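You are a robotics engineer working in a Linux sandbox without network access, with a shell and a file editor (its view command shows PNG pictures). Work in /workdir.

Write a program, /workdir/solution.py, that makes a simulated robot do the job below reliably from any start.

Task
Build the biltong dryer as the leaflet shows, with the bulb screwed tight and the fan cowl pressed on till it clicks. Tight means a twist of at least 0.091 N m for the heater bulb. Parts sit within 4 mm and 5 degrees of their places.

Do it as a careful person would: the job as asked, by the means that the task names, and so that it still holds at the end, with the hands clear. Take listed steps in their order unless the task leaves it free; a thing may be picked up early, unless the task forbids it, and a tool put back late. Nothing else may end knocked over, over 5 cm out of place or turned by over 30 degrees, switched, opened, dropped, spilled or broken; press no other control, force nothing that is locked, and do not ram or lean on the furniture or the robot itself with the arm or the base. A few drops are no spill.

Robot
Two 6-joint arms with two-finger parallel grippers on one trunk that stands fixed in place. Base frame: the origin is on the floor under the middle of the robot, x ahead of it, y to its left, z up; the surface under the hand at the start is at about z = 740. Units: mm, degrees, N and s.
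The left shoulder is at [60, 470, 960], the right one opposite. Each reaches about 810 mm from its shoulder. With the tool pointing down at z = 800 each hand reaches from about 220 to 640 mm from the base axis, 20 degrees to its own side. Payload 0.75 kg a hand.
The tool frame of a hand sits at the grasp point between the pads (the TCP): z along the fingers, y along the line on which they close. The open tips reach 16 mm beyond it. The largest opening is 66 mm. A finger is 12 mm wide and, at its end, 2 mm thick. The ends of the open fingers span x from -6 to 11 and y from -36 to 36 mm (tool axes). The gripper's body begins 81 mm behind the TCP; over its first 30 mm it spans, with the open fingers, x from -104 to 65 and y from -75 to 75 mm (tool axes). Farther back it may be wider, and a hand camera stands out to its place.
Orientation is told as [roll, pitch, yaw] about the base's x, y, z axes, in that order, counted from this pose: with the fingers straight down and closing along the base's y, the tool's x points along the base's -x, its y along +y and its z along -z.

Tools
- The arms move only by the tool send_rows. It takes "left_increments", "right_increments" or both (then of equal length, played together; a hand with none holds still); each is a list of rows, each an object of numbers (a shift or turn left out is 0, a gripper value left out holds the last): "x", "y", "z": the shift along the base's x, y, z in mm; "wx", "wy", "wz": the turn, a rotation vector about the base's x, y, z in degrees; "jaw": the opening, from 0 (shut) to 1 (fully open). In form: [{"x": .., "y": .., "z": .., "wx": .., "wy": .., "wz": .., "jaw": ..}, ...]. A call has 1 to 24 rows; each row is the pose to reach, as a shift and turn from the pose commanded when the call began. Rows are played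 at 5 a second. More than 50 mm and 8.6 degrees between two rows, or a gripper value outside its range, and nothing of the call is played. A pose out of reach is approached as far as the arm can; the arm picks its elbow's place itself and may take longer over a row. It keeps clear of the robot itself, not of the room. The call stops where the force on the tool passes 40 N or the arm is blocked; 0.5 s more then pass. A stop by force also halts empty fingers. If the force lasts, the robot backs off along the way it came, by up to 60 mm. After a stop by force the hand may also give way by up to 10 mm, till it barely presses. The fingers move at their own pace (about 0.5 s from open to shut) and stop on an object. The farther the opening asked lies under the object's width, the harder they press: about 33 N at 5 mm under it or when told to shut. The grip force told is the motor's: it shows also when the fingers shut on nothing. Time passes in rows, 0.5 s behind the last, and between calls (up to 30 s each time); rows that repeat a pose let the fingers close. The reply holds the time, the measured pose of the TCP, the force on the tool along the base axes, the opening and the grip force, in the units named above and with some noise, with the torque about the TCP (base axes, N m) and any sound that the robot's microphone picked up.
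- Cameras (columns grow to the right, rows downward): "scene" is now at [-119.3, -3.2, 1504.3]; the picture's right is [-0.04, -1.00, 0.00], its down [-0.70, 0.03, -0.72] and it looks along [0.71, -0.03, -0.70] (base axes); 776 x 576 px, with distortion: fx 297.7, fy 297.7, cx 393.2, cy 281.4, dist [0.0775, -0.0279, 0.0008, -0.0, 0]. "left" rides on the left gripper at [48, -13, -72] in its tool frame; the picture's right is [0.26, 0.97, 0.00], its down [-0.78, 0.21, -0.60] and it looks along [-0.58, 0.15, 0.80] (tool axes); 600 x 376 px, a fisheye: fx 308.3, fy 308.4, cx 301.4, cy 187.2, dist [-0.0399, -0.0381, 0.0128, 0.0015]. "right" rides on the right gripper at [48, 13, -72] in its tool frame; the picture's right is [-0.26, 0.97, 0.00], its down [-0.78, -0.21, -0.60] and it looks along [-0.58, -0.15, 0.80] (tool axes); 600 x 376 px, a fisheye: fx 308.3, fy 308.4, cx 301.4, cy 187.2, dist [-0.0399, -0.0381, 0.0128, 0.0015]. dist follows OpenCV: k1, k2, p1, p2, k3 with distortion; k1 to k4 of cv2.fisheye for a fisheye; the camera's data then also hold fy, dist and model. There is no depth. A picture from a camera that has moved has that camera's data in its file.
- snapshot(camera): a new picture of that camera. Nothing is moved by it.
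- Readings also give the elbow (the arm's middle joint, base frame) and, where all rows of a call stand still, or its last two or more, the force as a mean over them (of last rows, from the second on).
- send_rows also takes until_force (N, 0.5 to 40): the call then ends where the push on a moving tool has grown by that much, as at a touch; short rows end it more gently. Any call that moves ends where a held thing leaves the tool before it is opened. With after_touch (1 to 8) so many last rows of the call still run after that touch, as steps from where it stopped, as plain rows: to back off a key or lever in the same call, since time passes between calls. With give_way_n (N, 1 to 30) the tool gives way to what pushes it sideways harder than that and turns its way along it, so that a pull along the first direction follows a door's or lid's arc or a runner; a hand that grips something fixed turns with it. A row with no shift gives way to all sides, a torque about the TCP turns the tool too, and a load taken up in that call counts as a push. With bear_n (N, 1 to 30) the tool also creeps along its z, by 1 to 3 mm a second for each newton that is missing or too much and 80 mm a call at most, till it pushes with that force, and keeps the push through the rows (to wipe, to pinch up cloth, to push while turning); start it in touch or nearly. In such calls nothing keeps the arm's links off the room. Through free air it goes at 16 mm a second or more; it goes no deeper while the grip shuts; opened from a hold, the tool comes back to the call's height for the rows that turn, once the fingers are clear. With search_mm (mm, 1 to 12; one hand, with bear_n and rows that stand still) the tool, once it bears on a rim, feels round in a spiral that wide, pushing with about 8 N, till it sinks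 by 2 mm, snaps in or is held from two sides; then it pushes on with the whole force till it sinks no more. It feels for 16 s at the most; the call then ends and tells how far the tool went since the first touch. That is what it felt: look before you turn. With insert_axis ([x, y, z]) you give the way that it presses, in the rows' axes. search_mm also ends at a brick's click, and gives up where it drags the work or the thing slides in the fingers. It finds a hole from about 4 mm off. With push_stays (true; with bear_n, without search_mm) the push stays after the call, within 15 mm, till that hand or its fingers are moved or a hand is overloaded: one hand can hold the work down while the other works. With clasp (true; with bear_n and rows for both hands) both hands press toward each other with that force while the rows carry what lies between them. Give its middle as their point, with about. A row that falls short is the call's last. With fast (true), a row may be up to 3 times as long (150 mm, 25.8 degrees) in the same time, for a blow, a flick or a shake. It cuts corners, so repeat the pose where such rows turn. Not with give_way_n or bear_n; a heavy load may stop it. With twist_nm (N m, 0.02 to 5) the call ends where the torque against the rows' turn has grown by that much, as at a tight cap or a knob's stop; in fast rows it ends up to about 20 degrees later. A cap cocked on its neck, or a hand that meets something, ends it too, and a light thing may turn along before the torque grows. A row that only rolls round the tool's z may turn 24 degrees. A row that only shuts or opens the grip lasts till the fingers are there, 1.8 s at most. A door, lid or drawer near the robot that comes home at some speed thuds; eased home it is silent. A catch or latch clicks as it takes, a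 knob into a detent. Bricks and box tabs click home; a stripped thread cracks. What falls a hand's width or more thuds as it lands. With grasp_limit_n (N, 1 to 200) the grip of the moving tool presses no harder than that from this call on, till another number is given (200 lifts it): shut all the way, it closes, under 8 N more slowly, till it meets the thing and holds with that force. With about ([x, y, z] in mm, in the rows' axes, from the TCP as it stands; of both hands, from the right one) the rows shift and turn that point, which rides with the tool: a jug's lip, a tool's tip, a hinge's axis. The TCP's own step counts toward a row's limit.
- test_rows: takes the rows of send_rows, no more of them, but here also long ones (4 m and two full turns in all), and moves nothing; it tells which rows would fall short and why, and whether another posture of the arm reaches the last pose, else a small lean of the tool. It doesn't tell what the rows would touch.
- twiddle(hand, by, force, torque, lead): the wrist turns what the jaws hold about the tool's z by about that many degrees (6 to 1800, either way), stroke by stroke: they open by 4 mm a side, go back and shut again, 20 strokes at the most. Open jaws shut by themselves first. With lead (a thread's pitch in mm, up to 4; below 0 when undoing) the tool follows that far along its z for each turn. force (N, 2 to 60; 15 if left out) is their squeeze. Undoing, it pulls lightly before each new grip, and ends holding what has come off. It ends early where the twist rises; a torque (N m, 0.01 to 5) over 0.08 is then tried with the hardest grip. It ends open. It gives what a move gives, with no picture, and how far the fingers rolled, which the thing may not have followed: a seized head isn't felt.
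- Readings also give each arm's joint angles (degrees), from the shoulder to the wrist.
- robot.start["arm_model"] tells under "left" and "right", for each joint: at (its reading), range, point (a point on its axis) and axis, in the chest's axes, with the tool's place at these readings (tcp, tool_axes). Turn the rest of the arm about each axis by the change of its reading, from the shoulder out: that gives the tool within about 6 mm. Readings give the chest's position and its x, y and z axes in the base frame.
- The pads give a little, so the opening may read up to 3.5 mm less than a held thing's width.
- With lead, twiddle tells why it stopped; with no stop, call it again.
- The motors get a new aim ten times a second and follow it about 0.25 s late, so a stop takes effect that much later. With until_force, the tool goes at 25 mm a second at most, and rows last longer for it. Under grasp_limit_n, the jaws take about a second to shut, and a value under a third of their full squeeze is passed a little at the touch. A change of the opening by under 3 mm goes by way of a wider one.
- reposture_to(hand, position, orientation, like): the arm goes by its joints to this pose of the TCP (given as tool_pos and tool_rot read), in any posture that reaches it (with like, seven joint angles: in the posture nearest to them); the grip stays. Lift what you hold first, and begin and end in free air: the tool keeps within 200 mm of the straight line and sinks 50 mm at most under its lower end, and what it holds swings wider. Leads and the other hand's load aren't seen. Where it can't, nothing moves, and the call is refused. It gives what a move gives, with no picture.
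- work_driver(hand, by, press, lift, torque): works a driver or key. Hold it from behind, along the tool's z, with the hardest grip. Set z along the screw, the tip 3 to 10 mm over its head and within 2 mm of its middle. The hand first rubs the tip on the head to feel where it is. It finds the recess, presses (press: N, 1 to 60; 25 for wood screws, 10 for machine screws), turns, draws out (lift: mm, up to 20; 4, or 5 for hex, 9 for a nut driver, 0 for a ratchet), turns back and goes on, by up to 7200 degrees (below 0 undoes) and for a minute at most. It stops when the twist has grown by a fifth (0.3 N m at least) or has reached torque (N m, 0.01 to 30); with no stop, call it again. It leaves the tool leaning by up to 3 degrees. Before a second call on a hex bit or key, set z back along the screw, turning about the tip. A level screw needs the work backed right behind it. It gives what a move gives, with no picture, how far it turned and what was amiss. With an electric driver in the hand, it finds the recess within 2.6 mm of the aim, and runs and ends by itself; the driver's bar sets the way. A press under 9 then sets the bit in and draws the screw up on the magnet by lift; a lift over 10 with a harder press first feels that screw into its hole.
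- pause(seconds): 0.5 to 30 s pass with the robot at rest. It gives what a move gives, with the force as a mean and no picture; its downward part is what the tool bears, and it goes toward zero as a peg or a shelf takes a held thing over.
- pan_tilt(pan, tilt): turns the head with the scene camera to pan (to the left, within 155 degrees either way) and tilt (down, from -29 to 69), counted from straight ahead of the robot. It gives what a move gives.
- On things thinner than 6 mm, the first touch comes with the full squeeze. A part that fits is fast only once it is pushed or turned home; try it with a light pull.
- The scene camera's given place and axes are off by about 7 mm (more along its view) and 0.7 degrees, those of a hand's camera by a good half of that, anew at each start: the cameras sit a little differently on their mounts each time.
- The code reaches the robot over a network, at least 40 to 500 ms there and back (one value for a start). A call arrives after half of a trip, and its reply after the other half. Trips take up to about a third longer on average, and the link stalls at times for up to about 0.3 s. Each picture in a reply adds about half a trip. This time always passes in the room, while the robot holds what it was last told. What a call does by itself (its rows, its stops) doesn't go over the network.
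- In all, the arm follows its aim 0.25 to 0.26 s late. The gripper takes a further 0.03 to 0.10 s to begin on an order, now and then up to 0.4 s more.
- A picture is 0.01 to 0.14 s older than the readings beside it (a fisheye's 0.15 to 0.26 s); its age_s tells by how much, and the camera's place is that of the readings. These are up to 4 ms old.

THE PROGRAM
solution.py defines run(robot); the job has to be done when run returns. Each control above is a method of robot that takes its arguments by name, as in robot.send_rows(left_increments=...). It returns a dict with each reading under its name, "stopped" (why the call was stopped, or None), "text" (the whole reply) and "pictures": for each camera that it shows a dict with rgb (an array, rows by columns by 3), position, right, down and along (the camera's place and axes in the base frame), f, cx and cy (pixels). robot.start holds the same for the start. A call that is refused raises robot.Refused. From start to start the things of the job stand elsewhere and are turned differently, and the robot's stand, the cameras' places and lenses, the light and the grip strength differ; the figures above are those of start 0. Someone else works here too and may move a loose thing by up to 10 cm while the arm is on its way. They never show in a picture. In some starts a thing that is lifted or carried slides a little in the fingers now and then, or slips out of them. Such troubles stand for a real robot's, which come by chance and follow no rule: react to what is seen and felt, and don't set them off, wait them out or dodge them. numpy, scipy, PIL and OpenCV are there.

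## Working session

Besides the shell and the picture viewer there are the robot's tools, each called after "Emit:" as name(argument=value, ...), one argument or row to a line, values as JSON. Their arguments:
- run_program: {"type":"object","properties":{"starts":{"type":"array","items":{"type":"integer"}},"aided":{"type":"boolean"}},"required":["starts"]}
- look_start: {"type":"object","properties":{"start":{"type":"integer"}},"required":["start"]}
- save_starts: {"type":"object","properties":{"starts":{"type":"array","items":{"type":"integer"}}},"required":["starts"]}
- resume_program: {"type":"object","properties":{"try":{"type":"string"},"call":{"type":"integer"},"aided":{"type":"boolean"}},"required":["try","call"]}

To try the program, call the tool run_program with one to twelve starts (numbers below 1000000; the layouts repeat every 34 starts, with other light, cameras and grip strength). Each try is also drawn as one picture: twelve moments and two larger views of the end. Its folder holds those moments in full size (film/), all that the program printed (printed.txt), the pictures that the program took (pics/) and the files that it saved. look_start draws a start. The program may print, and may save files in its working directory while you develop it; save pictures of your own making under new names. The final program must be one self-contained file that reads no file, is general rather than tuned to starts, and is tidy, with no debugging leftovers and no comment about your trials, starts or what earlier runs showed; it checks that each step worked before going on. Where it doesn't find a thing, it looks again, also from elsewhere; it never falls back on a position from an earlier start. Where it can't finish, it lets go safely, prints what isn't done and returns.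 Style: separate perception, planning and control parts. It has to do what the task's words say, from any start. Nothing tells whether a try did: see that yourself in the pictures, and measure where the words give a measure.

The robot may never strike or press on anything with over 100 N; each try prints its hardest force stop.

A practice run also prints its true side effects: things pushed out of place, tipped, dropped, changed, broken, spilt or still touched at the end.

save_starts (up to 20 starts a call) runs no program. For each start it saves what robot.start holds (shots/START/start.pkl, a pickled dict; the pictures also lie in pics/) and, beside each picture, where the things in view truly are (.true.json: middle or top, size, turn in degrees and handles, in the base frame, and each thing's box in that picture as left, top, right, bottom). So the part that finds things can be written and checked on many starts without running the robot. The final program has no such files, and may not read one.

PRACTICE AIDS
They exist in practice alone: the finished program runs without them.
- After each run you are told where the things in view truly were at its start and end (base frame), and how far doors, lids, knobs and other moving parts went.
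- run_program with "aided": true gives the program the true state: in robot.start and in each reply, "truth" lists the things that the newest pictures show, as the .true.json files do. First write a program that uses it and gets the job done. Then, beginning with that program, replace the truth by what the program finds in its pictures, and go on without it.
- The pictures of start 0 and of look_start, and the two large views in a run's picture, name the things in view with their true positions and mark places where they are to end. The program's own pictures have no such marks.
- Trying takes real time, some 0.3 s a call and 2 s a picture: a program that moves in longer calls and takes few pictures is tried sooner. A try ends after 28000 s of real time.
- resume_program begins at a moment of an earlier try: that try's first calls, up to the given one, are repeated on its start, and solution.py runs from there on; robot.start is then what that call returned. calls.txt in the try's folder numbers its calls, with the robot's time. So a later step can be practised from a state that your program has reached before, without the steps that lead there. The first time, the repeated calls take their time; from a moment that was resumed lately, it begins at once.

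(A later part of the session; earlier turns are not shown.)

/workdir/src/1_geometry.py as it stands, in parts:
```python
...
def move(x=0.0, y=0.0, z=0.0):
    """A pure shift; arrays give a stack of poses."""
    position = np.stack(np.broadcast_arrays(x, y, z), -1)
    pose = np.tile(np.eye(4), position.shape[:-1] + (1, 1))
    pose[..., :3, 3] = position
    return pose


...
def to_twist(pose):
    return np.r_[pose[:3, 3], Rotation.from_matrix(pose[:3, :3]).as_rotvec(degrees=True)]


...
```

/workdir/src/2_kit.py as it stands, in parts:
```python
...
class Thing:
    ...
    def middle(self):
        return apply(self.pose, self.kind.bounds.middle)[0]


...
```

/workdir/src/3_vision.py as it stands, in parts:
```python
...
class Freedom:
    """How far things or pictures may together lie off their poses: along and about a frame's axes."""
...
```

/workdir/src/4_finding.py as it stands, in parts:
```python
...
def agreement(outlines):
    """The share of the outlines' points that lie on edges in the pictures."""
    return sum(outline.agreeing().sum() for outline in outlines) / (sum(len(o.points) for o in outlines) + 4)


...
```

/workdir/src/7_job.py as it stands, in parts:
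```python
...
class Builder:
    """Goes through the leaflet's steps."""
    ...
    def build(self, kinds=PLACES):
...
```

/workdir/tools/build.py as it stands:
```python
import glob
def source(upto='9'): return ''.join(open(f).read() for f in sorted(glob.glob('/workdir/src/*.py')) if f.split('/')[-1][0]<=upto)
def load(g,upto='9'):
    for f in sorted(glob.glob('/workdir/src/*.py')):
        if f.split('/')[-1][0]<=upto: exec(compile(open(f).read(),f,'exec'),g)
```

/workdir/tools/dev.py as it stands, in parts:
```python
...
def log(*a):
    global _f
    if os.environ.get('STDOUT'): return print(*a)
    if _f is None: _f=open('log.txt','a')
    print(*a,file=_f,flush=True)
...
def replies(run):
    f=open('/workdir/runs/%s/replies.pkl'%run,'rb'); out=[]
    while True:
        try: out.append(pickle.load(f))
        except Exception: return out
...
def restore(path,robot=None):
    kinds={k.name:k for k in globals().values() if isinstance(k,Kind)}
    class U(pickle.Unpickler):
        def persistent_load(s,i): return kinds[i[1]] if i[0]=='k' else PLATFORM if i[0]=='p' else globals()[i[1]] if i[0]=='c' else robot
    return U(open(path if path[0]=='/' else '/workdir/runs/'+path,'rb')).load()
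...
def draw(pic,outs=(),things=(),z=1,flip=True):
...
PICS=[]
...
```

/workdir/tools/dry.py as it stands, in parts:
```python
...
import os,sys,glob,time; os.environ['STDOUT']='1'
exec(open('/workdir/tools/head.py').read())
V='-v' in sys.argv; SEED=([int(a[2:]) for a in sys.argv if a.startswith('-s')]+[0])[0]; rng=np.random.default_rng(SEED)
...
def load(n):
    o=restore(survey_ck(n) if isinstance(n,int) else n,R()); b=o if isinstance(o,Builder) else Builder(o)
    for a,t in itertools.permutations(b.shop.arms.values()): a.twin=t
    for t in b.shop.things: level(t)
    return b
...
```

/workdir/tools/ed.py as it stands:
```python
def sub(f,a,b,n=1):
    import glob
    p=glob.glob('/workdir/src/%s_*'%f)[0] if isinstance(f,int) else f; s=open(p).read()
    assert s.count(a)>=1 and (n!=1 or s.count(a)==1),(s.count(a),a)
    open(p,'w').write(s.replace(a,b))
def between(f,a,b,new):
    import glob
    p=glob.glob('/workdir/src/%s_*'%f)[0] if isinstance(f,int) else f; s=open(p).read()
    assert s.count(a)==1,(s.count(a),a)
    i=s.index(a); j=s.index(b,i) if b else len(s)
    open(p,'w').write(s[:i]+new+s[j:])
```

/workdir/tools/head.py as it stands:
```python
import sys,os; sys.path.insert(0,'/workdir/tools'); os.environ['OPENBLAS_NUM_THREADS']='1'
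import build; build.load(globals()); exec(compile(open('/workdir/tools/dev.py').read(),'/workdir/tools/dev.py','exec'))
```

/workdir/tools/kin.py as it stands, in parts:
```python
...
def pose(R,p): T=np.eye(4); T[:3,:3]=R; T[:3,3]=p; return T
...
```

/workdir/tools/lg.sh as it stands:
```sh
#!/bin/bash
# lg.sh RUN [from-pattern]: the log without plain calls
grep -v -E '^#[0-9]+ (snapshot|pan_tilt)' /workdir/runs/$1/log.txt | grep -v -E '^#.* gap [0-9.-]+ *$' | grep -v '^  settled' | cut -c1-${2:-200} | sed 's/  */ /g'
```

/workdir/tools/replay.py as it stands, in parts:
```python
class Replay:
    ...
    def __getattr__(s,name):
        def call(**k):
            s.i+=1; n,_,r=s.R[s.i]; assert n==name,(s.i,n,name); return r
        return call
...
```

```bash
cd /workdir; cat src/3_vision.py; cat tools/replay.py
```

```text
# ======================================================================================
# Perception: pictures, colours, and fitting shapes to them
# ======================================================================================

TABLE_RGB = np.array([106.0, 135.0, 119.0])
# Each colour as a path from lit to shaded through (log red/green, log blue/green, log lightness).
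COLOUR_PATHS = {
    GREEN: [(-0.21, -0.10, 5.2), (-0.23, -0.20, 4.1), (-0.18, -0.18, 3.6)],
    WOOD: [(0.07, -0.19, 5.45), (0.17, -0.42, 5.15), (0.29, -0.62, 4.5), (0.28, -0.70, 3.9)],
    BROWN: [(0.27, -0.24, 5.0), (0.38, -0.33, 4.3), (0.45, -0.35, 3.5)],
    RED: [(0.65, -0.02, 5.0), (1.10, -0.10, 4.4), (1.30, -0.15, 3.6)],
    WHITE: [(0.0, 0.0, 5.6), (0.02, -0.07, 5.2), (0.0, -0.04, 4.9)],
    BLACK: [(-0.02, 0.02, 4.3), (0.02, -0.04, 2.2)],
    BLUE: [(-0.11, 0.03, 5.3), (-0.14, 0.02, 4.9)],
}


def colour_table():
    """How much each of 64 x 64 x 64 balanced RGB values looks like each colour, from 0 to 1."""
    rgb = grid(*[np.arange(2, 256, 4)] * 3).astype(np.float32)
    logs = np.log(rgb + 8)
    scale = np.array([0.055, 0.075, 0.35], np.float32)
    feature = np.c_[logs[:, 0] - logs[:, 1], logs[:, 2] - logs[:, 1], np.log(rgb.mean(1) + 8)] / scale
    gaps = np.full((len(COLOUR_PATHS), len(rgb)), np.inf, np.float32)
    for colour, path in COLOUR_PATHS.items():
        for a, b in itertools.pairwise(np.float32(path) / scale):
            along = np.clip((feature - a) @ (b - a) / np.sum((b - a) ** 2), 0, 1)
            gaps[colour] = np.minimum(gaps[colour], norm(feature - a - along[:, None] * (b - a), axis=1))
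    odds = np.exp(-1.5 * (gaps - gaps.min(0)))
    dark = np.clip((170 - rgb.mean(1)) / 110, 0, 1)
    bright = np.clip((rgb.min(1) - 115) / 100, 0, 1)
    return np.vstack([odds / odds.sum(0), dark, bright, 0 * dark]).astype(np.float16).reshape(-1, 64, 64, 64)


COLOUR_TABLE = colour_table()


def likeness(colour, rgb):
    cell = np.clip(rgb, 0, 255).astype(np.uint8) >> 2
    return COLOUR_TABLE[colour, cell[..., 0], cell[..., 1], cell[..., 2]].astype(np.float32)


def camera_pose(data):
    """The camera's pose as the robot gives it."""
    u, _, v = np.linalg.svd(np.array([data["right"], data["down"], data["along"]]).T)
    pose = move(*data["position"])
    pose[:3, :3] = u @ v
    return pose


class Picture:
    """A picture with its lens, its pose, and the parts of the robot that screen things in it."""

    def __init__(self, data, pose, arms=(), fingers=(), reading=None):
        self.pose, self.arms, self.reading = pose, list(arms), reading
        self.finger_places = [inv(pose) @ finger.pose for finger in fingers]
        self.rgb = np.ascontiguousarray(data["rgb"], np.uint8)
        self.size = np.array(self.rgb.shape[1::-1])
        self.focal = np.array([data["f"], data.get("fy", data["f"])])
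        self.centre = np.array([data["cx"], data["cy"]])
        self.fisheye = data.get("model") == "fisheye"
        self.bend = np.asarray(data.get("dist", np.zeros(5)), float)
        self.gain = np.ones(3, np.float32)

    @property
    def eye(self):
        return self.pose[:3, 3]

    @property
    def screens(self):
        return [Thing(FINGER, self.pose @ place) for place in self.finger_places] + self.arms

    def _stretch(self, radius):
        powers = self.bend if self.fisheye else self.bend[[0, 1, 4]]
        return np.polyval(np.r_[powers[::-1], 1.0], np.minimum(radius, 1.7) ** 2)

    def project(self, points):
        local = (points - self.eye) @ self.pose[:3, :3]
        aside = np.hypot(local[..., 0], local[..., 1]) + 1e-9
        radius = np.arctan2(aside, local[..., 2]) if self.fisheye else aside / np.maximum(local[..., 2], 1.0)
        return local[..., :2] * (radius * self._stretch(radius) / aside)[..., None] * self.focal + self.centre

    def rays(self, pixels):
        flat = (pixels - self.centre) / self.focal
        radius = bent = norm(flat, axis=-1)
        for _ in range(6):
            radius = bent / self._stretch(radius)
        angle = (radius if self.fisheye else np.arctan(radius))[..., None]
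        return np.concatenate([unit(flat) * np.sin(angle), np.cos(angle)], -1) @ self.pose[:3, :3].T

    def contains(self, pixels):
        inside = np.all((pixels > 3) & (pixels < self.size - 4), -1)
        return inside & (norm(pixels - self.centre, axis=-1) < 0.97 * self.focal[0]) if self.fisheye else inside

    def sample(self, pixels):
        """Balanced RGB at a 2-D array of pixel positions."""
        found = cv2.remap(self.rgb, pixels.astype(np.float32), None, cv2.INTER_CUBIC, borderMode=cv2.BORDER_REPLICATE)
        return found * self.gain

    def balance(self, earlier):
        """Sets the gain so that the table gets its usual colour. A camera's cast is found only once."""
        pixels = self.project(grid(np.arange(250, 800, 12), np.arange(-550, 650, 12), [TABLE_Z]))
        pixels = np.vstack([self.centre, pixels[self.contains(pixels)]])
        rgb = self.sample(pixels[None])[0] + 1
        if earlier is None:
            rgb = rgb[rgb[:, 1] >= min(70, rgb[:, 1].max())]
            greenness = rgb[:, 1] / rgb[:, 0]
            table = rgb[greenness >= np.quantile(greenness, 0.8) - 0.07]
            self.gain = np.float32(TABLE_RGB / np.median(table, 0))
        else:
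            table = (rgb * earlier)[likeness(GREEN, rgb * earlier) > 0.6]
            exposure = TABLE_RGB[1] / np.median(table[:, 1]) if len(table) > 100 else 1.0
            self.gain = np.float32(earlier * np.clip(exposure, 0.7, 1.3))


def first_hits(things, eye, rays):
    """For each ray: how far it goes, the colour that it meets, and the index of the thing."""
    depth, colour, owner = np.full(len(rays), np.inf), np.full(len(rays), GREEN), np.full(len(rays), -1)
    for index, thing in enumerate(things):
        offset = thing.middle - eye
        near = np.flatnonzero(offset @ offset - np.maximum(rays @ offset, 0) ** 2 < thing.kind.radius ** 2)
        if len(near):
            axes = thing.pose[:3, :3]
            local_eye, local_rays = (eye - thing.pose[:3, 3]) @ axes, rays[near] @ axes
            for solid in thing.kind.solids:
                reach = solid.depth(local_eye, local_rays)
                nearer = reach < depth[near]
                hit = near[nearer]
                depth[hit], colour[hit], owner[hit] = reach[nearer], solid.colour, index
    return depth, colour, owner


class Outline:
    """Points on those edges of a thing that a picture should show, and where it does show them."""

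    def __init__(self, picture, thing, scene):
        self.picture, self.thing = picture, thing
        eye = apply(inv(thing.pose), picture.eye)[0]
        pieces = [(solid, solid.outline(eye)) for solid in thing.kind.solids if solid.colour != UNSEEN]
        edges = np.vstack([found for _, found in pieces])
        source = np.concatenate([np.full(len(found), i) for i, (_, found) in enumerate(pieces)])
        lengths = norm(unit(edges[:, 0] - eye) - unit(edges[:, 1] - eye), axis=1) * picture.focal[0]
        ends = np.cumsum(lengths)
        spacing = np.clip(ends[-1] / 150, 1.5, 6.0)
        along = np.arange(spacing / 2, ends[-1], spacing)
        edge = np.searchsorted(ends, along)
        span = edges[edge, 0] - edges[edge, 1]
        self.points = edges[edge, 1] + span * ((ends[edge] - along) / lengths[edge])[:, None]
        self.colours = np.array([solid.colour for solid, _ in pieces])[source[edge]]
        inward = np.array([solid.corners.mean(0) for solid, _ in pieces])[source[edge]] - self.points
        pixels = self.pixels()
        self.normals = unit(self.pixels(0.1 * unit(span)) - pixels)[:, ::-1] * [1, -1]
        self.normals *= np.sign(np.sum(self.normals * (self.pixels(0.01 * inward) - pixels), 1))[:, None]
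        shown = picture.contains(pixels) & self._stands_out(pixels, scene, norm(self.points - eye, axis=1))
        self.points, self.colours, self.normals = self.points[shown], self.colours[shown], self.normals[shown]
        self.seen_at, self.seen = pixels[shown], np.zeros(shown.sum(), bool)

    def pixels(self, offset=0.0):
        return self.picture.project(apply(self.thing.pose, self.points + offset))

    def _stands_out(self, pixels, scene, distance):
        """Whether each point is unhidden, and has another colour beside it."""
        things = [self.thing] + [other for other in scene + self.picture.screens if other is not self.thing]
        rays = self.picture.rays(np.vstack([pixels + step * self.normals for step in (0.6, -2.5, 3.0)]))
        depth, colour, owner = (found.reshape(3, -1) for found in first_hits(things, self.picture.eye, rays))
        screened = np.any((owner > 0) & (depth < distance - 20), 0)
        return (owner[0] == 0) & (colour[0] == self.colours) & (colour[1] != self.colours) & ~screened

    def match(self, reach):
        """Looks up to reach pixels either way for the step into each edge's own colour."""
        if not len(self.points):
            return
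        steps = np.arange(-reach - 2, reach + 2.01, 0.5)
        pixels = self.pixels()
        rgb = self.picture.sample(pixels[:, None] + self.normals[:, None] * steps[:, None])
        total = np.cumsum(likeness(self.colours[:, None], rgb), 1)
        total = np.c_[np.zeros(len(total)), total]
        rise = (total[:, 9:] - total[:, 5:-4] - total[:, 4:-5] + total[:, :-9]) / 4
        contrast = norm(rgb[:, 6:-2] - rgb[:, 2:-6], axis=2)
        rise = np.where(self.colours[:, None] == METAL, contrast / (contrast + 50), rise)
        best = np.argmax(rise * (1 - 0.3 * (steps[4:-4] / reach) ** 2), 1)
        self.seen = rise[np.arange(len(best)), best] > 0.2
        self._sharpen(pixels + self.normals * steps[4:-4][best, None])

    def _sharpen(self, pixels):
        """Finds each edge to a fraction of a pixel, in a mix of the channels that shading changes least."""
        steps = np.arange(-3, 3.01, 0.5)
        rgb = self.picture.sample(pixels[:, None] + self.normals[:, None] * steps[:, None])
        rgb = 160 * (rgb / 160) ** 1.5
        sides = np.stack([rgb[:, -4:-1].mean(1), rgb[:, 1:4].mean(1)], 2)
        clutter = 15.0 ** 2 * np.eye(3) + 0.12 ** 2 * sides @ sides.transpose(0, 2, 1)
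        value = (rgb @ np.linalg.solve(clutter, sides[..., :1] - sides[..., 1:]))[..., 0]
        slope = value[:, 4:] - value[:, :-4] + value[:, 3:-1] - value[:, 1:-3]
        peak, row = 1 + np.argmax(slope[:, 1:-1], 1), np.arange(len(slope))
        before, at, after = slope[row, peak - 1], slope[row, peak], slope[row, peak + 1]
        offset = steps[2:-2][peak] + np.clip(0.25 * (before - after) / np.minimum(before - 2 * at + after, -1e-9), -0.5, 0.5)
        self.seen_at = pixels + self.normals * offset[:, None]
        self.seen &= self.picture.contains(self.seen_at)

    def misses(self, offset=0.0):
        """How far inside the edge that was seen each point lies, in pixels."""
        return np.sum((self.pixels(offset) - self.seen_at) * self.normals, 1)

    def slopes(self, misses):
        """How the misses change with a twist of the thing about the base's origin."""
        local = np.stack([(self.misses(0.01 * axis) - misses) / 0.01 for axis in np.eye(3)], 1)
        push = local @ self.thing.pose[:3, :3].T
        return np.c_[push, np.cross(apply(self.thing.pose, self.points), push)]

    def agreeing(self):
        return self.seen & (np.abs(self.misses()) < 1.3)


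class Freedom:
    """How far things or pictures may together lie off their poses: along and about a frame's axes."""

    def __init__(self, members, frame, spread):
        self.members, self.frame = members, frame
        self.spread = np.array(spread, float)
        self.used = np.zeros(len(spread))
        self.covariance = np.diag(self.spread ** 2)

    def screws(self, _member):
        return screws(self.frame)

    def shift(self, step):
        change = self.frame @ from_twist(step) @ inv(self.frame)
        self.frame, self.used = change @ self.frame, self.used + step
        for member in self.members:
            member.pose = change @ member.pose


def fit(pictures, things, freedoms, scene, reaches):
    """Uses the freedoms to lay the things' edges on those in the pictures. Returns the outlines."""
    bounds = np.cumsum([0] + [len(freedom.spread) for freedom in freedoms])
    blocks = [slice(a, b) for a, b in itertools.pairwise(bounds)]
    stiffness = np.concatenate([freedom.spread for freedom in freedoms]) ** -2.0
    for reach in reaches:
        outlines = [Outline(picture, thing, scene) for picture in pictures for thing in things]
        links = []
        for outline in outlines:
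            outline.match(reach)
            link = np.zeros((6, bounds[-1]))
            for freedom, block in zip(freedoms, blocks):
                for member, sign in ((outline.thing, 1), (outline.picture, -1)):
                    if member in freedom.members:
                        link[:, block] += sign * freedom.screws(member)
            links.append(link)
        for tolerance in (0.6 * reach, 0.4 * reach, 0.3 * reach):
            normal = np.diag(stiffness)
            pull = -stiffness * np.concatenate([freedom.used for freedom in freedoms])
            for outline, link in zip(outlines, links):
                if outline.seen.any():
                    misses = outline.misses()
                    slopes = outline.slopes(misses)
                    weighted = slopes.T * (outline.seen / (tolerance ** 2 + misses ** 2) * 0.5)
                    normal += link.T @ (weighted @ slopes) @ link
                    pull -= link.T @ (weighted @ misses)
            covariance = inv(normal)
            step = covariance @ pull
            for freedom, block in zip(freedoms, blocks):
                freedom.shift(step[block])
                freedom.covariance = covariance[block, block]
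    return outlines


class Calibration:
    """An arm's joint offsets and the true mount of its camera. It serves fit as a freedom."""

    def __init__(self, hand):
        self.hand = hand
        self.given_mount = (move(48.45, -12.87 * SIDE[hand], -72.37 + 0.33 * SIDE[hand])
                            @ turn(Z, 165.16 * SIDE[hand]) @ turn(Y, 36.64) @ turn(Z, -90))
        self.mount = self.given_mount
        self.members, self.rough_poses = [], []
        self.spread = np.array([3.0] * 6 + [0.3] * 3 + [0.25] * 3)
        self.used = np.zeros(12)
        self.covariance = np.diag(self.spread ** 2)

    @property
    def offsets(self):
        return self.used[:6]

    def true_tool(self, reading):
        return tool_pose(self.hand, reading + self.offsets)

    def camera(self, reading):
        return self.true_tool(reading) @ self.mount

    def screws(self, picture):
        return np.c_[joint_screws(self.hand, picture.reading + self.offsets), screws(self.true_tool(picture.reading))]

    def shift(self, step):
        tools = [self.true_tool(picture.reading) for picture in self.members]
        self.used = self.used + step
        self.mount = from_twist(step[6:]) @ self.mount
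        for picture, old in zip(self.members, tools):
            picture.pose = self.true_tool(picture.reading) @ from_twist(step[6:]) @ inv(old) @ picture.pose

    def learn(self, picture):
        """Takes in a picture whose pose is roughly known, and sets the offsets that best explain all such poses."""
        self.members.append(picture)
        self.rough_poses.append(picture.pose)

        def misses(offsets):
            self.used[:6] = offsets
            return np.r_[offsets / self.spread[:6], np.ravel([
                difference(pose, self.camera(member.reading)) / (4, 4, 4, 0.8, 0.8, 0.8)
                for member, pose in zip(self.members, self.rough_poses)])]

        self.used[:6] = least_squares(misses, self.offsets + 0.01, loss="soft_l1", f_scale=2).x
        for member in self.members:
            member.pose = self.camera(member.reading)
class Replay:
    class Refused(Exception): pass
    def __init__(s,run,skip=0):
        s.R=replies(run); s.start=s.R[0][2]; s.i=skip
    def __getattr__(s,name):
        def call(**k):
            s.i+=1; n,_,r=s.R[s.i]; assert n==name,(s.i,n,name); return r
        return call
def seq(run):
    """pictures with the last readings before them"""
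    out=[]; last=None
    for n,k,r in replies(run):
        if n=='snapshot': out.append((k['camera'],r['pictures'][k['camera']],last))
        else: last=r
    return out
```

```bash
cd /workdir; mkdir -p /tmp/w; cd /tmp/w; cat > t1.py <<'E'
import os; os.environ['STDOUT']='1'
exec(open('/workdir/tools/head.py').read()); exec(open('/workdir/tools/replay.py').read())
r=Replay('036_start26',242); b=restore('036_start26/ck242.pkl',r)
_s=Builder.sight
ROCKING=(0.3,0.3,0.02,2,2,1.5)
def sight(self,arm,place):
    g=_s(self,arm,place); pics=PICS[-2:][::-1]; part=arm.load
    goal=self.base.pose@place
    posts=sorted([p for p in self.dryer if p.kind is POST],key=lambda p:norm(p.pose[:3,3]-goal[:3,3]))[:2]
    posts.sort(key=lambda p:(inv(goal)@p.pose)[0,3])
    old=[p.pose for p in posts]; keep=part.pose; part.pose=goal@inv(g)@part.pose
    fr=[Freedom([p],p.pose@move(z=8),ROCKING) for p in posts]
    o=fit(pics,posts,fr,self.shop.things,(12,8,5,3,2,2))
    print(r.i,'part',to_twist(inv(goal)@part.pose).round(1),*['| top %s a %.2f n%d sd %s'%((inv(goal)@p.pose@move(z=190))[:2,3].round(1),agreement([x for x in o if x.thing is p]),sum(len(x.points) for x in o if x.thing is p),(np.sqrt(np.diag(f.covariance))[3:5]*3.2).round(1)) for p,f in zip(posts,fr)])
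    cv2.imwrite('p%d.png'%r.i,draw(pics[1],o,[],3))
    for p,q in zip(posts,old): p.pose=q
    part.pose=keep
    return g
Builder.sight=sight
try: b.build([MESH])
except Exception as e: print(repr(e))
E
python t1.py
```

```text
TypeError('%d format: a real number is required, not function')
```

```bash
cd /tmp/w; python - <<'E'
exec(open('/workdir/tools/ed.py').read())
sub('/workdir/tools/replay.py',"    def __getattr__(s,name):","    n=property(lambda s:s.i)\n    def __getattr__(s,name):")
E
python t1.py
```

```text
257 part [ -2.4  -1.1 187.6  -0.1   0.5   0.4] | top [-54.7   2.5] a 0.84 n113 sd [0.3 0.6] | top [52.7  3.1] a 0.71 n126 sd [0.4 0.6]
261 part [  9.6   0.4 183.7   0.1  -9.8   0. ] | top [-54.4  -0.2] a 0.74 n127 sd [0.3 0.5] | top [52.6  3.2] a 0.67 n120 sd [0.5 0.7]
269 part [ -1.8   2.7 155.8   0.3   0.2   0.1] | top [-60.6   0.3] a 0.89 n144 sd [0.3 0.6] | top [53.1  5.1] a 0.70 n117 sd [0.5 0.7]
CHECK mesh panel [ 0.78 -0.32 -0.25  0.23 -0.09  0.04]
290 part [ -1.9  -0.  183.9  -0.4   0.2   0.2] | top [-56.    2.9] a 0.76 n133 sd [0.3 0.4] | top [53.   2.6] a 0.59 n178 sd [0.5 0.5]
293 part [-10.1   0.6 182.8  -0.2  10.    0.2] | top [-56.1   2.7] a 0.77 n130 sd [0.3 0.5] | top [53.1  2.5] a 0.59 n171 sd [0.4 0.5]
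303 part [ 26.4   2.5 161.5   0.7 -10.9  -0. ] | top [-55.9   3.1] a 0.72 n131 sd [0.3 0.5] | top [61.   3.3] a 0.54 n173 sd [0.6 0.7]
306 part [ 18.7   0.8 162.4   1.1  -7.3  -0.5] | top [-55.7   3. ] a 0.74 n129 sd [0.3 0.5] | top [54.1  2.1] a 0.54 n158 sd [0.6 0.8]
309 part [ 24.1   0.5 161.5   0.4  -9.9   0.4] | top [-55.7   3. ] a 0.66 n129 sd [0.3 0.5] | top [61.7  1.2] a 0.56 n174 sd [0.7 0.8]
312 part [ 22.7   2.2 181.6   0.9  -9.6   0.6] | top [-56.    2.8] a 0.71 n128 sd [0.3 0.5] | top [52.6  3. ] a 0.54 n163 sd [0.5 0.5]
315 part [ -9.1  -0.7 184.3  -0.2  10.2   0.3] | top [-56.1   2.6] a 0.72 n130 sd [0.3 0.5] | top [52.9  2.6] a 0.53 n163 sd [0.5 0.6]
320 part [ -0.5   2.2 158.    0.1   0.2  -0.1] | top [-56.3   3. ] a 0.71 n127 sd [0.3 0.5] | top [52.8  2.9] a 0.53 n155 sd [0.5 0.6]
326 part [ -5.2  11.5 186.6   2.6   2.   -0.9] | top [-56.5   2.6] a 0.76 n132 sd [0.3 0.4] | top [52.3  2.3] a 0.57 n167 sd [0.5 0.5]
329 part [ -8.8   0.3 182.8  -0.3  10.   -0.2] | top [-56.5   2.4] a 0.76 n132 sd [0.3 0.4] | top [52.5  2. ] a 0.54 n165 sd [0.5 0.5]
336 part [  0.5  -0.4 152.1  -0.    0.3  -0.1] | top [-56.4   2.1] a 0.76 n131 sd [0.3 0.4] | top [52.9  2. ] a 0.53 n154 sd [0.6 0.6]
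342 part [ -5.4  10.3 187.7   2.    1.8  -0.4] | top [-56.2   2.4] a 0.75 n131 sd [0.3 0.5] | top [53.1  8.1] a 0.57 n183 sd [0.4 0.5]
345 part [ -9.2   0.4 183.5  -0.1  10.1   0.2] | top [-56.4   2.5] a 0.75 n130 sd [0.3 0.5] | top [53.1  8. ] a 0.56 n180 sd [0.4 0.5]
351 part [ -0.4   1.9 159.1   0.4   0.4   0.2] | top [-56.3   2.8] a 0.74 n126 sd [0.3 0.5] | top [52.9  2.6] a 0.55 n147 sd [0.5 0.6]
357 part [ -5.2   9.2 184.7   1.9   1.8  -0.4] | top [-56.2   2.6] a 0.71 n129 sd [0.3 0.5] | top [49.6 -4.6] a 0.16 n131 sd [3.2 4.8]
362 part [ -8.7  -0.5 184.4   0.1  10.2  -0.1] | top [-56.    2.7] a 0.68 n134 sd [0.3 0.5] | top [51.4 -6.1] a 0.12 n157 sd [3.1 4.1]
367 part [  0.4   0.4 151.4  -0.1   0.2  -0.1] | top [-56.2   1.7] a 0.74 n130 sd [0.3 0.5] | top [49.7 -4.9] a 0.17 n117 sd [3.3 4.7]
372 part [  2.6   3.1 187.    1.3  -2.    0.3] | top [-56.5   3.2] a 0.75 n133 sd [0.3 0.5] | top [50.4 -3.6] a 0.15 n159 sd [3.5 4.8]
375 part [ -9.5   0.  185.2  -0.1  10.3   0.3] | top [-56.4   3.2] a 0.78 n132 sd [0.3 0.5] | top [48.5 -3.2] a 0.15 n128 sd [3.4 4.7]
380 part [  0.5   1.7 157.9   0.5   0.3  -0.4] | top [-56.3   2.7] a 0.69 n128 sd [0.3 0.5] | top [49.2 -3.8] a 0.15 n119 sd [3.4 4.7]
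Trouble("the mesh panel doesn't go in")
```

```bash
cd /tmp/w; cat > t2.py <<'E'
import os; os.environ['STDOUT']='1'
exec(open('/workdir/tools/head.py').read())
R=replies('036_start26')
for i in (260,268,292,302,319):
    T=R[i][2].get('truth'); 
    if i==260: print(T if not T else [t for t in T if 'post' in str(t.get('name'))][0], [t['name'] for t in T])
    b=[t for t in T if t['name'].startswith('base') or 'base' in t['name']]
    print(i,b[:1] if i==260 else '')
    for t in T:
        if 'post' in t['name'] or 'mesh' in t['name']: print('   ',{k:v for k,v in t.items() if k not in('box',)})
E
python t2.py | cut -c1-400
```

```text
{'name': 'corner post', 'centre': [417.0, -43.0, 843.0], 'size': [20.0, 20.0, 190.0], 'yaw': -91.0, 'tilt': 0, 'foot_top_z': [748.0, 938.0]} ['dryer base', 'corner post', 'corner post', 'corner post', 'corner post', 'notched pane', 'mesh panel', 'notched pane', 'mesh panel', 'hanging rod', 'hanging rod', 'hanging rod', 'bulb shield', 'drip dish', 'drip dish', 'dryer lid']
260 [{'name': 'dryer base', 'centre': [364.0, 49.0, 765.0], 'size': [230.0, 160.0, 50.0], 'yaw': -91.0, 'tilt': 0, 'foot_top_z': [740.0, 790.0]}]
    {'name': 'corner post', 'centre': [417.0, -43.0, 843.0], 'size': [20.0, 20.0, 190.0], 'yaw': -91.0, 'tilt': 0, 'foot_top_z': [748.0, 938.0]}
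    {'name': 'corner post', 'centre': [307.0, -40.0, 843.0], 'size': [20.0, 20.0, 190.0], 'yaw': -92.0, 'tilt': 0, 'foot_top_z': [748.0, 938.0]}
    {'name': 'corner post', 'centre': [312.0, 140.0, 843.0], 'size': [20.0, 20.0, 190.0], 'yaw': -91.0, 'tilt': 0, 'foot_top_z': [748.0, 938.0]}
    {'name': 'corner post', 'centre': [421.0, 137.0, 843.0], 'size': [20.0, 20.0, 190.0], 'yaw': -91.0, 'tilt': 0, 'foot_top_z': [748.0, 938.0]}
    {'name': 'mesh panel', 'centre': [371.0, 137.0, 1037.0], 'size': [98.0, 4.0, 166.0], 'yaw': 179.0, 'tilt': 10, 'foot_top_z': [947.0, 1127.0]}
    {'name': 'mesh panel', 'centre': [627.0, 328.0, 837.0], 'size': [98.0, 4.0, 166.0], 'yaw': -128.0, 'tilt': 0, 'foot_top_z': [754.0, 919.0]}
268 
    {'name': 'corner post', 'centre': [417.0, -43.0, 843.0], 'size': [20.0, 20.0, 190.0], 'yaw': -91.0, 'tilt': 0, 'foot_top_z': [748.0, 938.0]}
    {'name': 'corner post', 'centre': [307.0, -40.0, 843.0], 'size': [20.0, 20.0, 190.0], 'yaw': -92.0, 'tilt': 0, 'foot_top_z': [748.0, 938.0]}
    {'name': 'corner post', 'centre': [312.0, 138.0, 843.0], 'size': [20.0, 20.0, 190.0], 'yaw': -91.0, 'tilt': 1, 'foot_top_z': [748.0, 938.0]}
    {'name': 'corner post', 'centre': [424.0, 137.0, 843.0], 'size': [20.0, 20.0, 190.0], 'yaw': -91.0, 'tilt': 2, 'foot_top_z': [748.0, 939.0]}
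    {'name': 'mesh panel', 'centre': [368.0, 135.0, 1010.0], 'size': [98.0, 4.0, 166.0], 'yaw': 179.0, 'tilt': 0, 'foot_top_z': [927.0, 1093.0]}
    {'name': 'mesh panel', 'centre': [627.0, 328.0, 837.0], 'size': [98.0, 4.0, 166.0], 'yaw': -128.0, 'tilt': 0, 'foot_top_z': [754.0, 919.0]}
292 
    {'name': 'corner post', 'centre': [417.0, -43.0, 843.0], 'size': [20.0, 20.0, 190.0], 'yaw': -91.0, 'tilt': 0, 'foot_top_z': [748.0, 938.0]}
    {'name': 'corner post', 'centre': [307.0, -40.0, 843.0], 'size': [20.0, 20.0, 190.0], 'yaw': -92.0, 'tilt': 0, 'foot_top_z': [748.0, 938.0]}
    {'name': 'corner post', 'centre': [312.0, 140.0, 843.0], 'size': [20.0, 20.0, 190.0], 'yaw': -91.0, 'tilt': 0, 'foot_top_z': [748.0, 938.0]}
    {'name': 'corner post', 'centre': [421.0, 137.0, 843.0], 'size': [20.0, 20.0, 190.0], 'yaw': -91.0, 'tilt': 0, 'foot_top_z': [748.0, 938.0]}
    {'name': 'mesh panel', 'centre': [366.0, 138.0, 855.0], 'size': [98.0, 4.0, 166.0], 'yaw': 179.0, 'tilt': 0, 'foot_top_z': [772.0, 937.0]}
    {'name': 'mesh panel', 'centre': [358.0, -41.0, 1035.0], 'size': [98.0, 4.0, 166.0], 'yaw': 179.0, 'tilt': 10, 'foot_top_z': [945.0, 1125.0]}
302 
    {'name': 'corner post', 'centre': [417.0, -43.0, 843.0], 'size': [20.0, 20.0, 190.0], 'yaw': -91.0, 'tilt': 0, 'foot_top_z': [748.0, 938.0]}
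    {'name': 'corner post', 'centre': [304.0, -41.0, 843.0], 'size': [20.0, 20.0, 190.0], 'yaw': -91.0, 'tilt': 2, 'foot_top_z': [748.0, 939.0]}
    {'name': 'corner post', 'centre': [312.0, 140.0, 843.0], 'size': [20.0, 20.0, 190.0], 'yaw': -91.0, 'tilt': 0, 'foot_top_z': [748.0, 938.0]}
    {'name': 'corner post', 'centre': [421.0, 137.0, 843.0], 'size': [20.0, 20.0, 190.0], 'yaw': -91.0, 'tilt': 0, 'foot_top_z': [748.0, 938.0]}
    {'name': 'mesh panel', 'centre': [366.0, 138.0, 855.0], 'size': [98.0, 4.0, 166.0], 'yaw': 179.0, 'tilt': 0, 'foot_top_z': [772.0, 937.0]}
    {'name': 'mesh panel', 'centre': [351.0, -41.0, 1014.0], 'size': [98.0, 4.0, 166.0], 'yaw': 179.0, 'tilt': 11, 'foot_top_z': [923.0, 1104.0]}
319 
    {'name': 'corner post', 'centre': [417.0, -43.0, 843.0], 'size': [20.0, 20.0, 190.0], 'yaw': -91.0, 'tilt': 0, 'foot_top_z': [748.0, 938.0]}
    {'name': 'corner post', 'centre': [308.0, -41.0, 843.0], 'size': [20.0, 20.0, 190.0], 'yaw': -91.0, 'tilt': 0, 'foot_top_z': [748.0, 938.0]}
    {'name': 'corner post', 'centre': [312.0, 140.0, 843.0], 'size': [20.0, 20.0, 190.0], 'yaw': -91.0, 'tilt': 0, 'foot_top_z': [748.0, 938.0]}
    {'name': 'corner post', 'centre': [421.0, 137.0, 843.0], 'size': [20.0, 20.0, 190.0], 'yaw': -91.0, 'tilt': 0, 'foot_top_z': [748.0, 938.0]}
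    {'name': 'mesh panel', 'centre': [366.0, 138.0, 855.0], 'size': [98.0, 4.0, 166.0], 'yaw': 179.0, 'tilt': 0, 'foot_top_z': [772.0, 937.0]}
    {'name': 'mesh panel', 'centre': [361.0, -42.0, 1012.0], 'size': [98.0, 4.0, 166.0], 'yaw': 179.0, 'tilt': 0, 'foot_top_z': [929.0, 1095.0]}
```

View /tmp/w/p320.png

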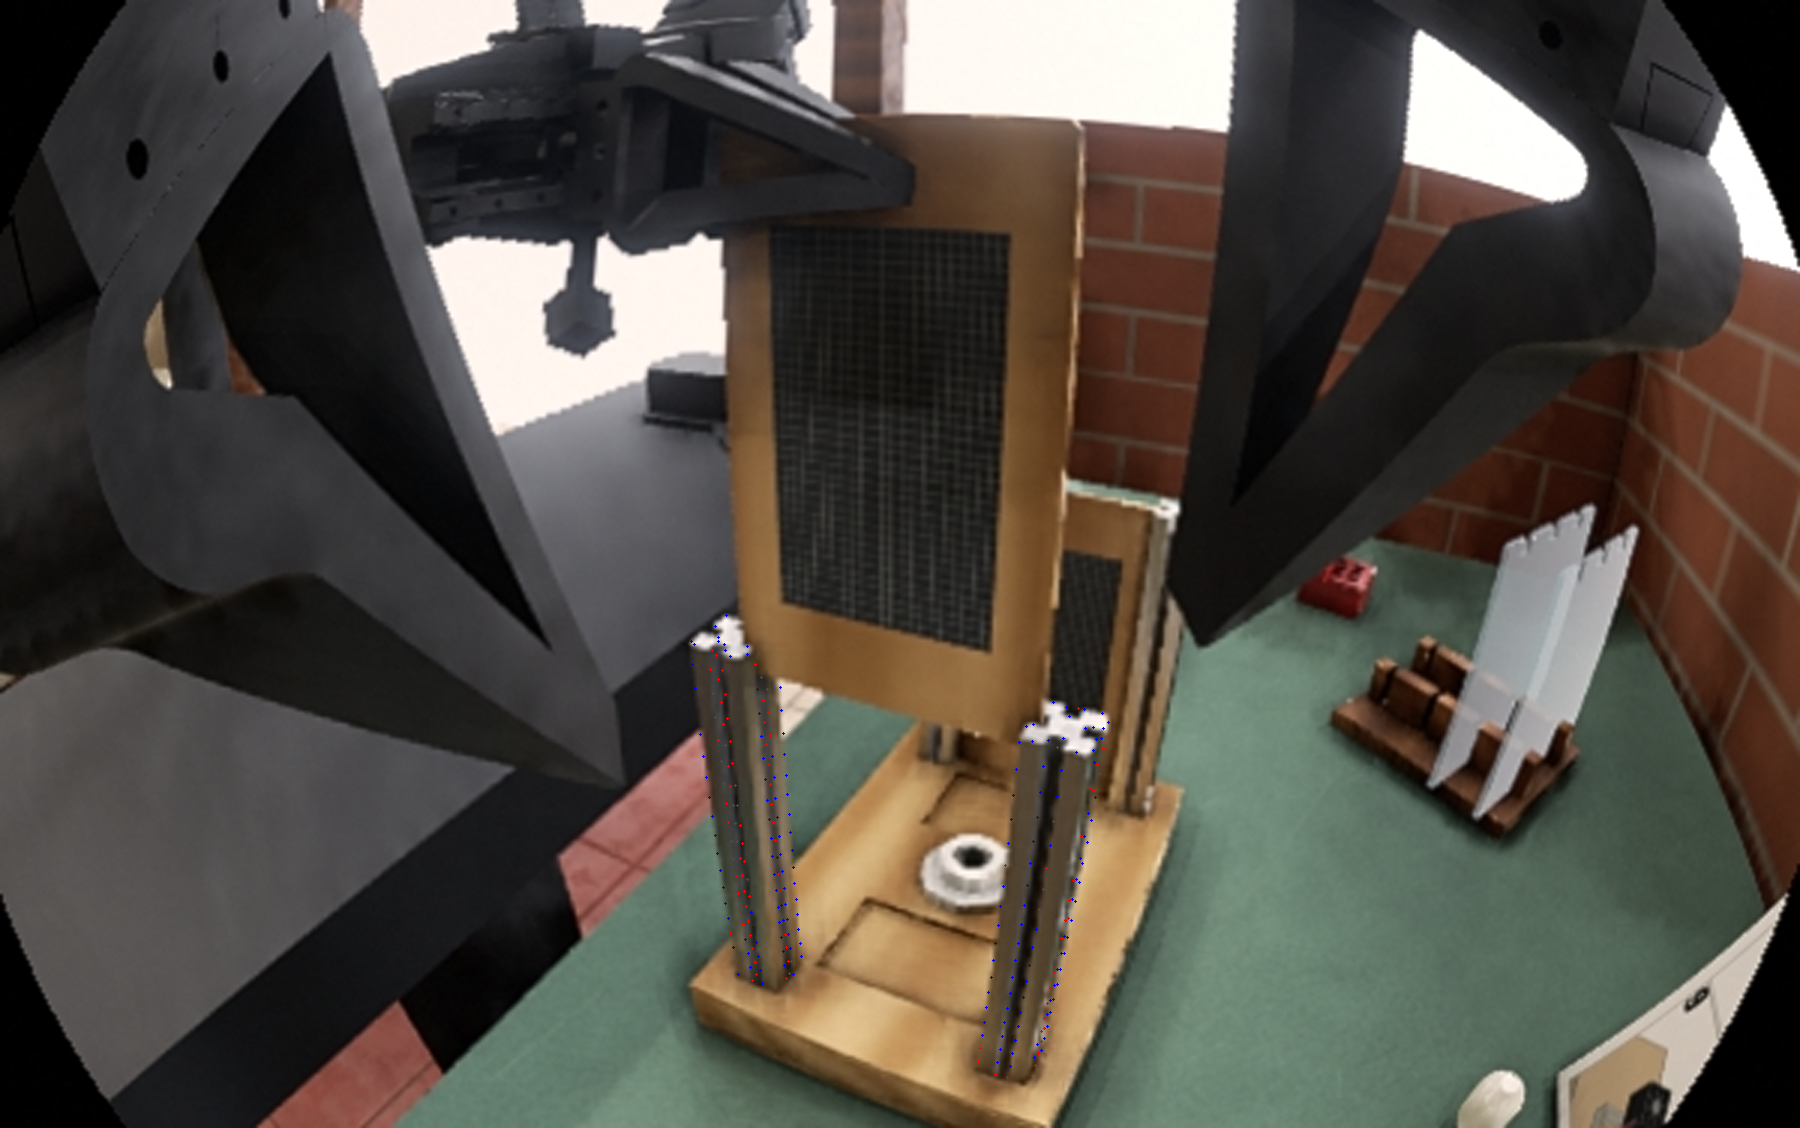

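```bash
cd /tmp/w; cat > t3.py <<'E'
import os,glob,json; os.environ['STDOUT']='1'
exec(open('/workdir/tools/head.py').read())
S={}
for f in glob.glob('/workdir/shots/*/pics/*.true.json')+glob.glob('/workdir/shots/*/*.true.json'):
    T=json.load(open(f)); T=T if isinstance(T,list) else T.get('things',T)
    for t in T:
        if t.get('tilt')==0: S.setdefault(t['name'],set()).add((tuple(t['size']),tuple(t.get('foot_top_z',()))))
for k,v in S.items(): print(k,sorted(v)[:3])
Zs={}
for f in glob.glob('/workdir/runs/03[56]_start*/log.txt'):
    for l in open(f):
        if l.startswith('FOUND'):
            n=l[6:l.index('[')].strip(); z=float(l[l.index('[')+1:l.index(']')].split()[2]); Zs.setdefault(n,[]).append(z)
K={k.name:k for k in list(globals().values()) if isinstance(k,Kind)}
for n,z in Zs.items(): print(n,np.percentile(np.array(z)-K[n].bounds.middle[2],[15,50,85]).round(1),'h',K[n].height)
E
python t3.py
```

```text
dryer base [((230.0, 160.0, 50.0), (740.0, 790.0))]
corner post [((20.0, 20.0, 190.0), (750.0, 940.0))]
notched pane [((168.0, 4.0, 166.0), (754.0, 919.0))]
mesh panel [((98.0, 4.0, 166.0), (754.0, 919.0))]
hanging rod [((122.0, 10.0, 10.0), (740.0, 750.0)), ((122.0, 10.0, 10.0), (758.0, 768.0))]
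bulb shield [((54.0, 54.0, 66.0), (740.0, 806.0))]
drip dish [((46.0, 76.0, 18.0), (740.0, 758.0))]
dryer lid [((226.0, 156.0, 29.0), (740.0, 769.0))]
6:Base is free (slides, mu~.4).Traceback (most recent call last):
  File "/tmp/w/t3.py", line 15, in <module>
    for n,z in Zs.items(): print(n,np.percentile(np.array(z)-K[n].bounds.middle[2],[15,50,85]).round(1),'h',K[n].height)
                                                             ~^^^
KeyError: 'platform'
```

```bash
cd /tmp/w; sed -i 's/^for n,z in Zs.items(): print/Zs.pop("platform")\nfor n,z in Zs.items(): print/' t3.py; python t3.py | tail -12; ls /workdir/view | head -50; grep -h CHECK /workdir/runs/03[456]*/log.txt | head -30
```

```text
post stand [739.9 739.9 739.9] h 32.2
post [749.9 749.9 750. ] h 190.05
panel rack [740. 740. 740.] h 48.0
mesh panel [753.5 753.5 753.5] h 165.2
notched pane [753.4 753.5 753.5] h 165.2
tray [740.  740.1 740.1] h 21.05
cowl [738.  738.2 738.8] h 31.5
dish [740.  740.8 741.3] h 17.6
shield [739.  739.4 739.8] h 65.5
fan [738.3 738.6 739.1] h 24.35
bulb [738.6 739.2 739.8] h 53.7
rod [738.9 739.5 745.8] h 9.75
a.png
a0.png
a1.png
a2.png
b.png
cal0.pkl
calib.pkl
fit0.pkl
m0.png
m1.png
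m2.png
m3.png
CHECKPOINT 206 tight
CHECK dish [-0.78  0.45  0.9   0.45  0.48  0.18]
CHECKPOINT 233 dish
CHECKPOINT 36 survey
CHECKPOINT 100 base
CHECK bulb [ 0.14  0.19 -0.19 -0.33 -0.16  0.18]
CHECKPOINT 220 tight
CHECKPOINT 220 bulb
CHECK dish [-0.79  1.48  1.29 -0.36 -1.11  0.08]
CHECKPOINT 245 dish
CHECK dish [ 0.13 -1.47  1.27  0.37  0.77 -0.03]
CHECKPOINT 270 dish
CHECK shield [-0.52  1.09  1.74  0.58 -0.01 -0.73]
CHECKPOINT 295 shield
CHECK post [-1.35  0.21 -1.49  0.14  0.13 -1.29]
CHECKPOINT 329 post
CHECK post [ 0.38  0.07 -2.57  0.16 -0.09 -0.66]
CHECKPOINT 363 post
CHECKPOINT 38 survey
CHECKPOINT 41 survey
CHECKPOINT 37 survey
CHECKPOINT 41 survey
CHECKPOINT 40 survey
CHECKPOINT 35 survey
CHECKPOINT 39 survey
CHECKPOINT 40 survey
CHECKPOINT 38 survey
CHECKPOINT 37 survey
CHECKPOINT 37 base
CHECK post [ 0.43  0.11 -2.1  -0.08  0.16 -0.01]
```

```bash
cd /workdir; for s in 25 27 30; do echo == $s; grep -B5 -m1 TROUBLE runs/036_start$s/log.txt | cut -c1-330; done; grep -l -i -E 'slip|left the' runs/*/log.txt; cat > /tmp/w/t4.py <<'E'
import os; os.environ['STDOUT']='1'
exec(open('/workdir/tools/head.py').read())
R=replies('036_start29'); last=None
for i,(n,k,r) in enumerate(R):
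    T=r.get('truth') or []
    rods=sorted(tuple(t['centre']) for t in T if 'rod' in t['name'])
    if len(rods)==3 and rods!=last: print(i,n,rods,r.get('left_tool_pos'),r.get('right_tool_pos')); last=rods
E
python /tmp/w/t4.py; tools/lg.sh 036_start29 | grep -v FOUND | head -20;  grep -B6 -m1 TROUBLE runs/036_start29/log.txt | cut -c1-200
```

```text
== 25
#111 send r 12 cpu0.0 t302.7 [485.1, -178.1, 918.8] F [-0.7, -0.3, -1.8] gap 33.5   
  settled [-0.6 -0.4 -0.8 -0.2  0.  -0. ]
#112 send r 2 cpu0.0 t304.1 [485.1, -178.0, 919.0] F [6.5, 2.0, -0.4] gap 19.7   
#113 send r 10 cpu0.0 t307.0 [487.9, -176.4, 958.9] F [8.1, 3.4, 1.0] gap 19.1   
#114 send r 15 cpu0.0 t308.4 [465.0, -150.0, 993.8] F [2.0, 0.0, 4.7] gap 0.0  stopped in row 4 (right hand): the held thing left the tool; CM 
TROUBLE the post slipped out of the fingers
== 27
#41 send l 3 cpu0.0 t134.0 [504.6, 118.6, 790.9] F [-13.1, 6.4, -1.3] gap 58.1   
  settled [ 0.1  0.3 -0.4  0.2 -0.1  0. ]
#42 send l 2 cpu0.0 t135.2 [504.8, 118.6, 791.1] F [-7.0, 4.8, -1.2] gap 45.2   
#43 send l 17 cpu0.1 t139.3 [487.7, 119.8, 793.0] F [25.3, -13.7, -5.7] gap 44.6   
#44 send l 17 cpu0.0 t141.7 [436.5, 122.8, 796.5] F [-8.6, 5.9, 1.2] gap 0.0  stopped in row 9 (left hand): the held thing left the tool; CM 
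TROUBLE the base slipped out of the fingers
== 30
#77 send l 3 cpu0.0 t246.7 [424.0, 172.9, 790.0] F [1.4, -0.9, -1.4] gap 57.9   
  settled [-0.5 -0.7 -0.7  0.1  0.4  0. ]
#78 send l 2 cpu0.0 t248.4 [424.1, 172.4, 790.1] F [0.8, 1.9, 0.4] gap 43.8   
#79 send l 22 cpu0.1 t253.9 [439.7, 134.8, 791.1] F [-11.8, 17.8, 0.8] gap 44.5   
#80 send l 21 cpu0.0 t259.1 [353.1, 71.1, 796.2] F [4.5, 2.9, -0.9] gap 28.7   
TROUBLE the base slipped out of the fingers
runs/036_start25/log.txt
runs/036_start27/log.txt
runs/036_start30/log.txt
0 start [(276.0, 74.0, 745.0), (327.0, -312.0, 745.0), (540.0, 33.0, 745.0)] [310.6, 171.4, 1089.1] [337.9, -104.3, 1013.2]
66 send_rows [(277.0, 72.0, 777.0), (327.0, -312.0, 745.0), (540.0, 33.0, 745.0)] [280.7, 73.6, 791.2] [292.8, -446.4, 1073.4]
67 send_rows [(327.0, -312.0, 745.0), (379.0, 385.0, 930.0), (540.0, 33.0, 745.0)] [380.8, 383.9, 944.9] [292.8, -446.4, 1073.4]
68 send_rows [(327.0, -312.0, 745.0), (330.0, 572.0, 937.0), (540.0, 33.0, 745.0)] [333.4, 570.1, 951.7] [292.8, -446.4, 1073.4]
69 send_rows [(323.0, 663.0, 774.0), (327.0, -312.0, 745.0), (540.0, 33.0, 745.0)] [327.2, 662.2, 788.7] [292.8, -446.4, 1073.4]
70 snapshot [(324.0, 663.0, 774.0), (327.0, -312.0, 745.0), (540.0, 33.0, 745.0)] None None
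71 send_rows [(325.0, 665.0, 747.0), (327.0, -312.0, 745.0), (540.0, 33.0, 745.0)] [328.7, 664.4, 762.1] [292.8, -446.5, 1073.4]
72 send_rows [(327.0, -312.0, 745.0), (327.0, 665.0, 745.0), (540.0, 33.0, 745.0)] [330.6, 664.9, 758.3] [292.8, -446.5, 1073.4]
74 send_rows [(327.0, -312.0, 745.0), (327.0, 666.0, 745.0), (540.0, 33.0, 745.0)] [330.4, 664.5, 758.6] [292.8, -446.5, 1073.4]
80 send_rows [(327.0, -312.0, 745.0), (327.0, 666.0, 745.0), (486.0, 54.0, 745.0)] [295.3, 442.7, 1077.7] [485.6, 16.4, 787.9]
CHECKPOINT 41 survey
ASIDE dish [372. 140. 749.4] yaw 169.3 lean 2.2 [0.74 0.85]
BRING cost 0.1 [490. 660. 740.]
TAKE dish [372. 140. 749.4] yaw 169.3 lean 2.2 [0.74 0.85] left tilt 0 roll -1
 refine dish:0.77(118) (0.3 -1.9 0.1 0.6 -0.1 -0.2)
 put_down dish:0.58(154) (1 -0.1 0.6 -0.1 -1.4 0.3)
 refine dish:0.69(119) (1.4 1.1 0.5 0.3 0.2 -0.3)
ASIDE rod [278.5 72.4 744.5] yaw 99.9 lean 0.1 [0.86 0.97]
BRING cost 0.1 [330. 660. 740.]
TAKE rod [278.5 72.4 744.5] yaw 99.9 lean 0.1 [0.86 0.97] left tilt 7 roll 0
 refine rod:0.96(126) (0.4 1.4 1.2 -0.1 -0.1 0)
 put_down rod:0.91(103) (3.9 -0.6 -2.6 0 0.6 0)
 refine rod:0.97(130) (3.1 2.9 1.3 0.1 0 -0.1)
ASIDE rod [542.5 29.8 744.2] yaw 21.3 lean 0.3 [0.84 0.94]
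BRING cost 6.5 [ 670. -400. 740.]
TAKE rod [542.5 29.8 744.2] yaw 21.3 lean 0.3 [0.84 0.94] right tilt 45 roll 0
 refine rod:0.00(150) (0 0 0 0 0 0)
TROUBLE the rod isn't where it was
Traceback (most recent call last):
 File "<string>", line 41, in run
TAKE rod [542.5  29.8 744.2] yaw 21.3 lean 0.3 [0.84 0.94] right tilt 45 roll 0
#78 send l 22 cpu4.7 t226.7 [295.4, 442.5, 1077.8] F [3.0, -1.1, 2.2] gap 65.8   
#79 send r 17 cpu0.1 t230.8 [483.8, -103.4, 1022.0] F [-11.8, -12.3, -2.5] gap 65.7   
#80 send r 17 cpu0.0 t234.9 [485.6, 16.4, 787.9] F [0.3, -0.2, -2.1] gap 65.7   
#81 snapshot cpu0.0 {'camera': 'right'}
  refine rod:0.00(150) (0 0 0 0 0 0)
TROUBLE the rod isn't where it was
```

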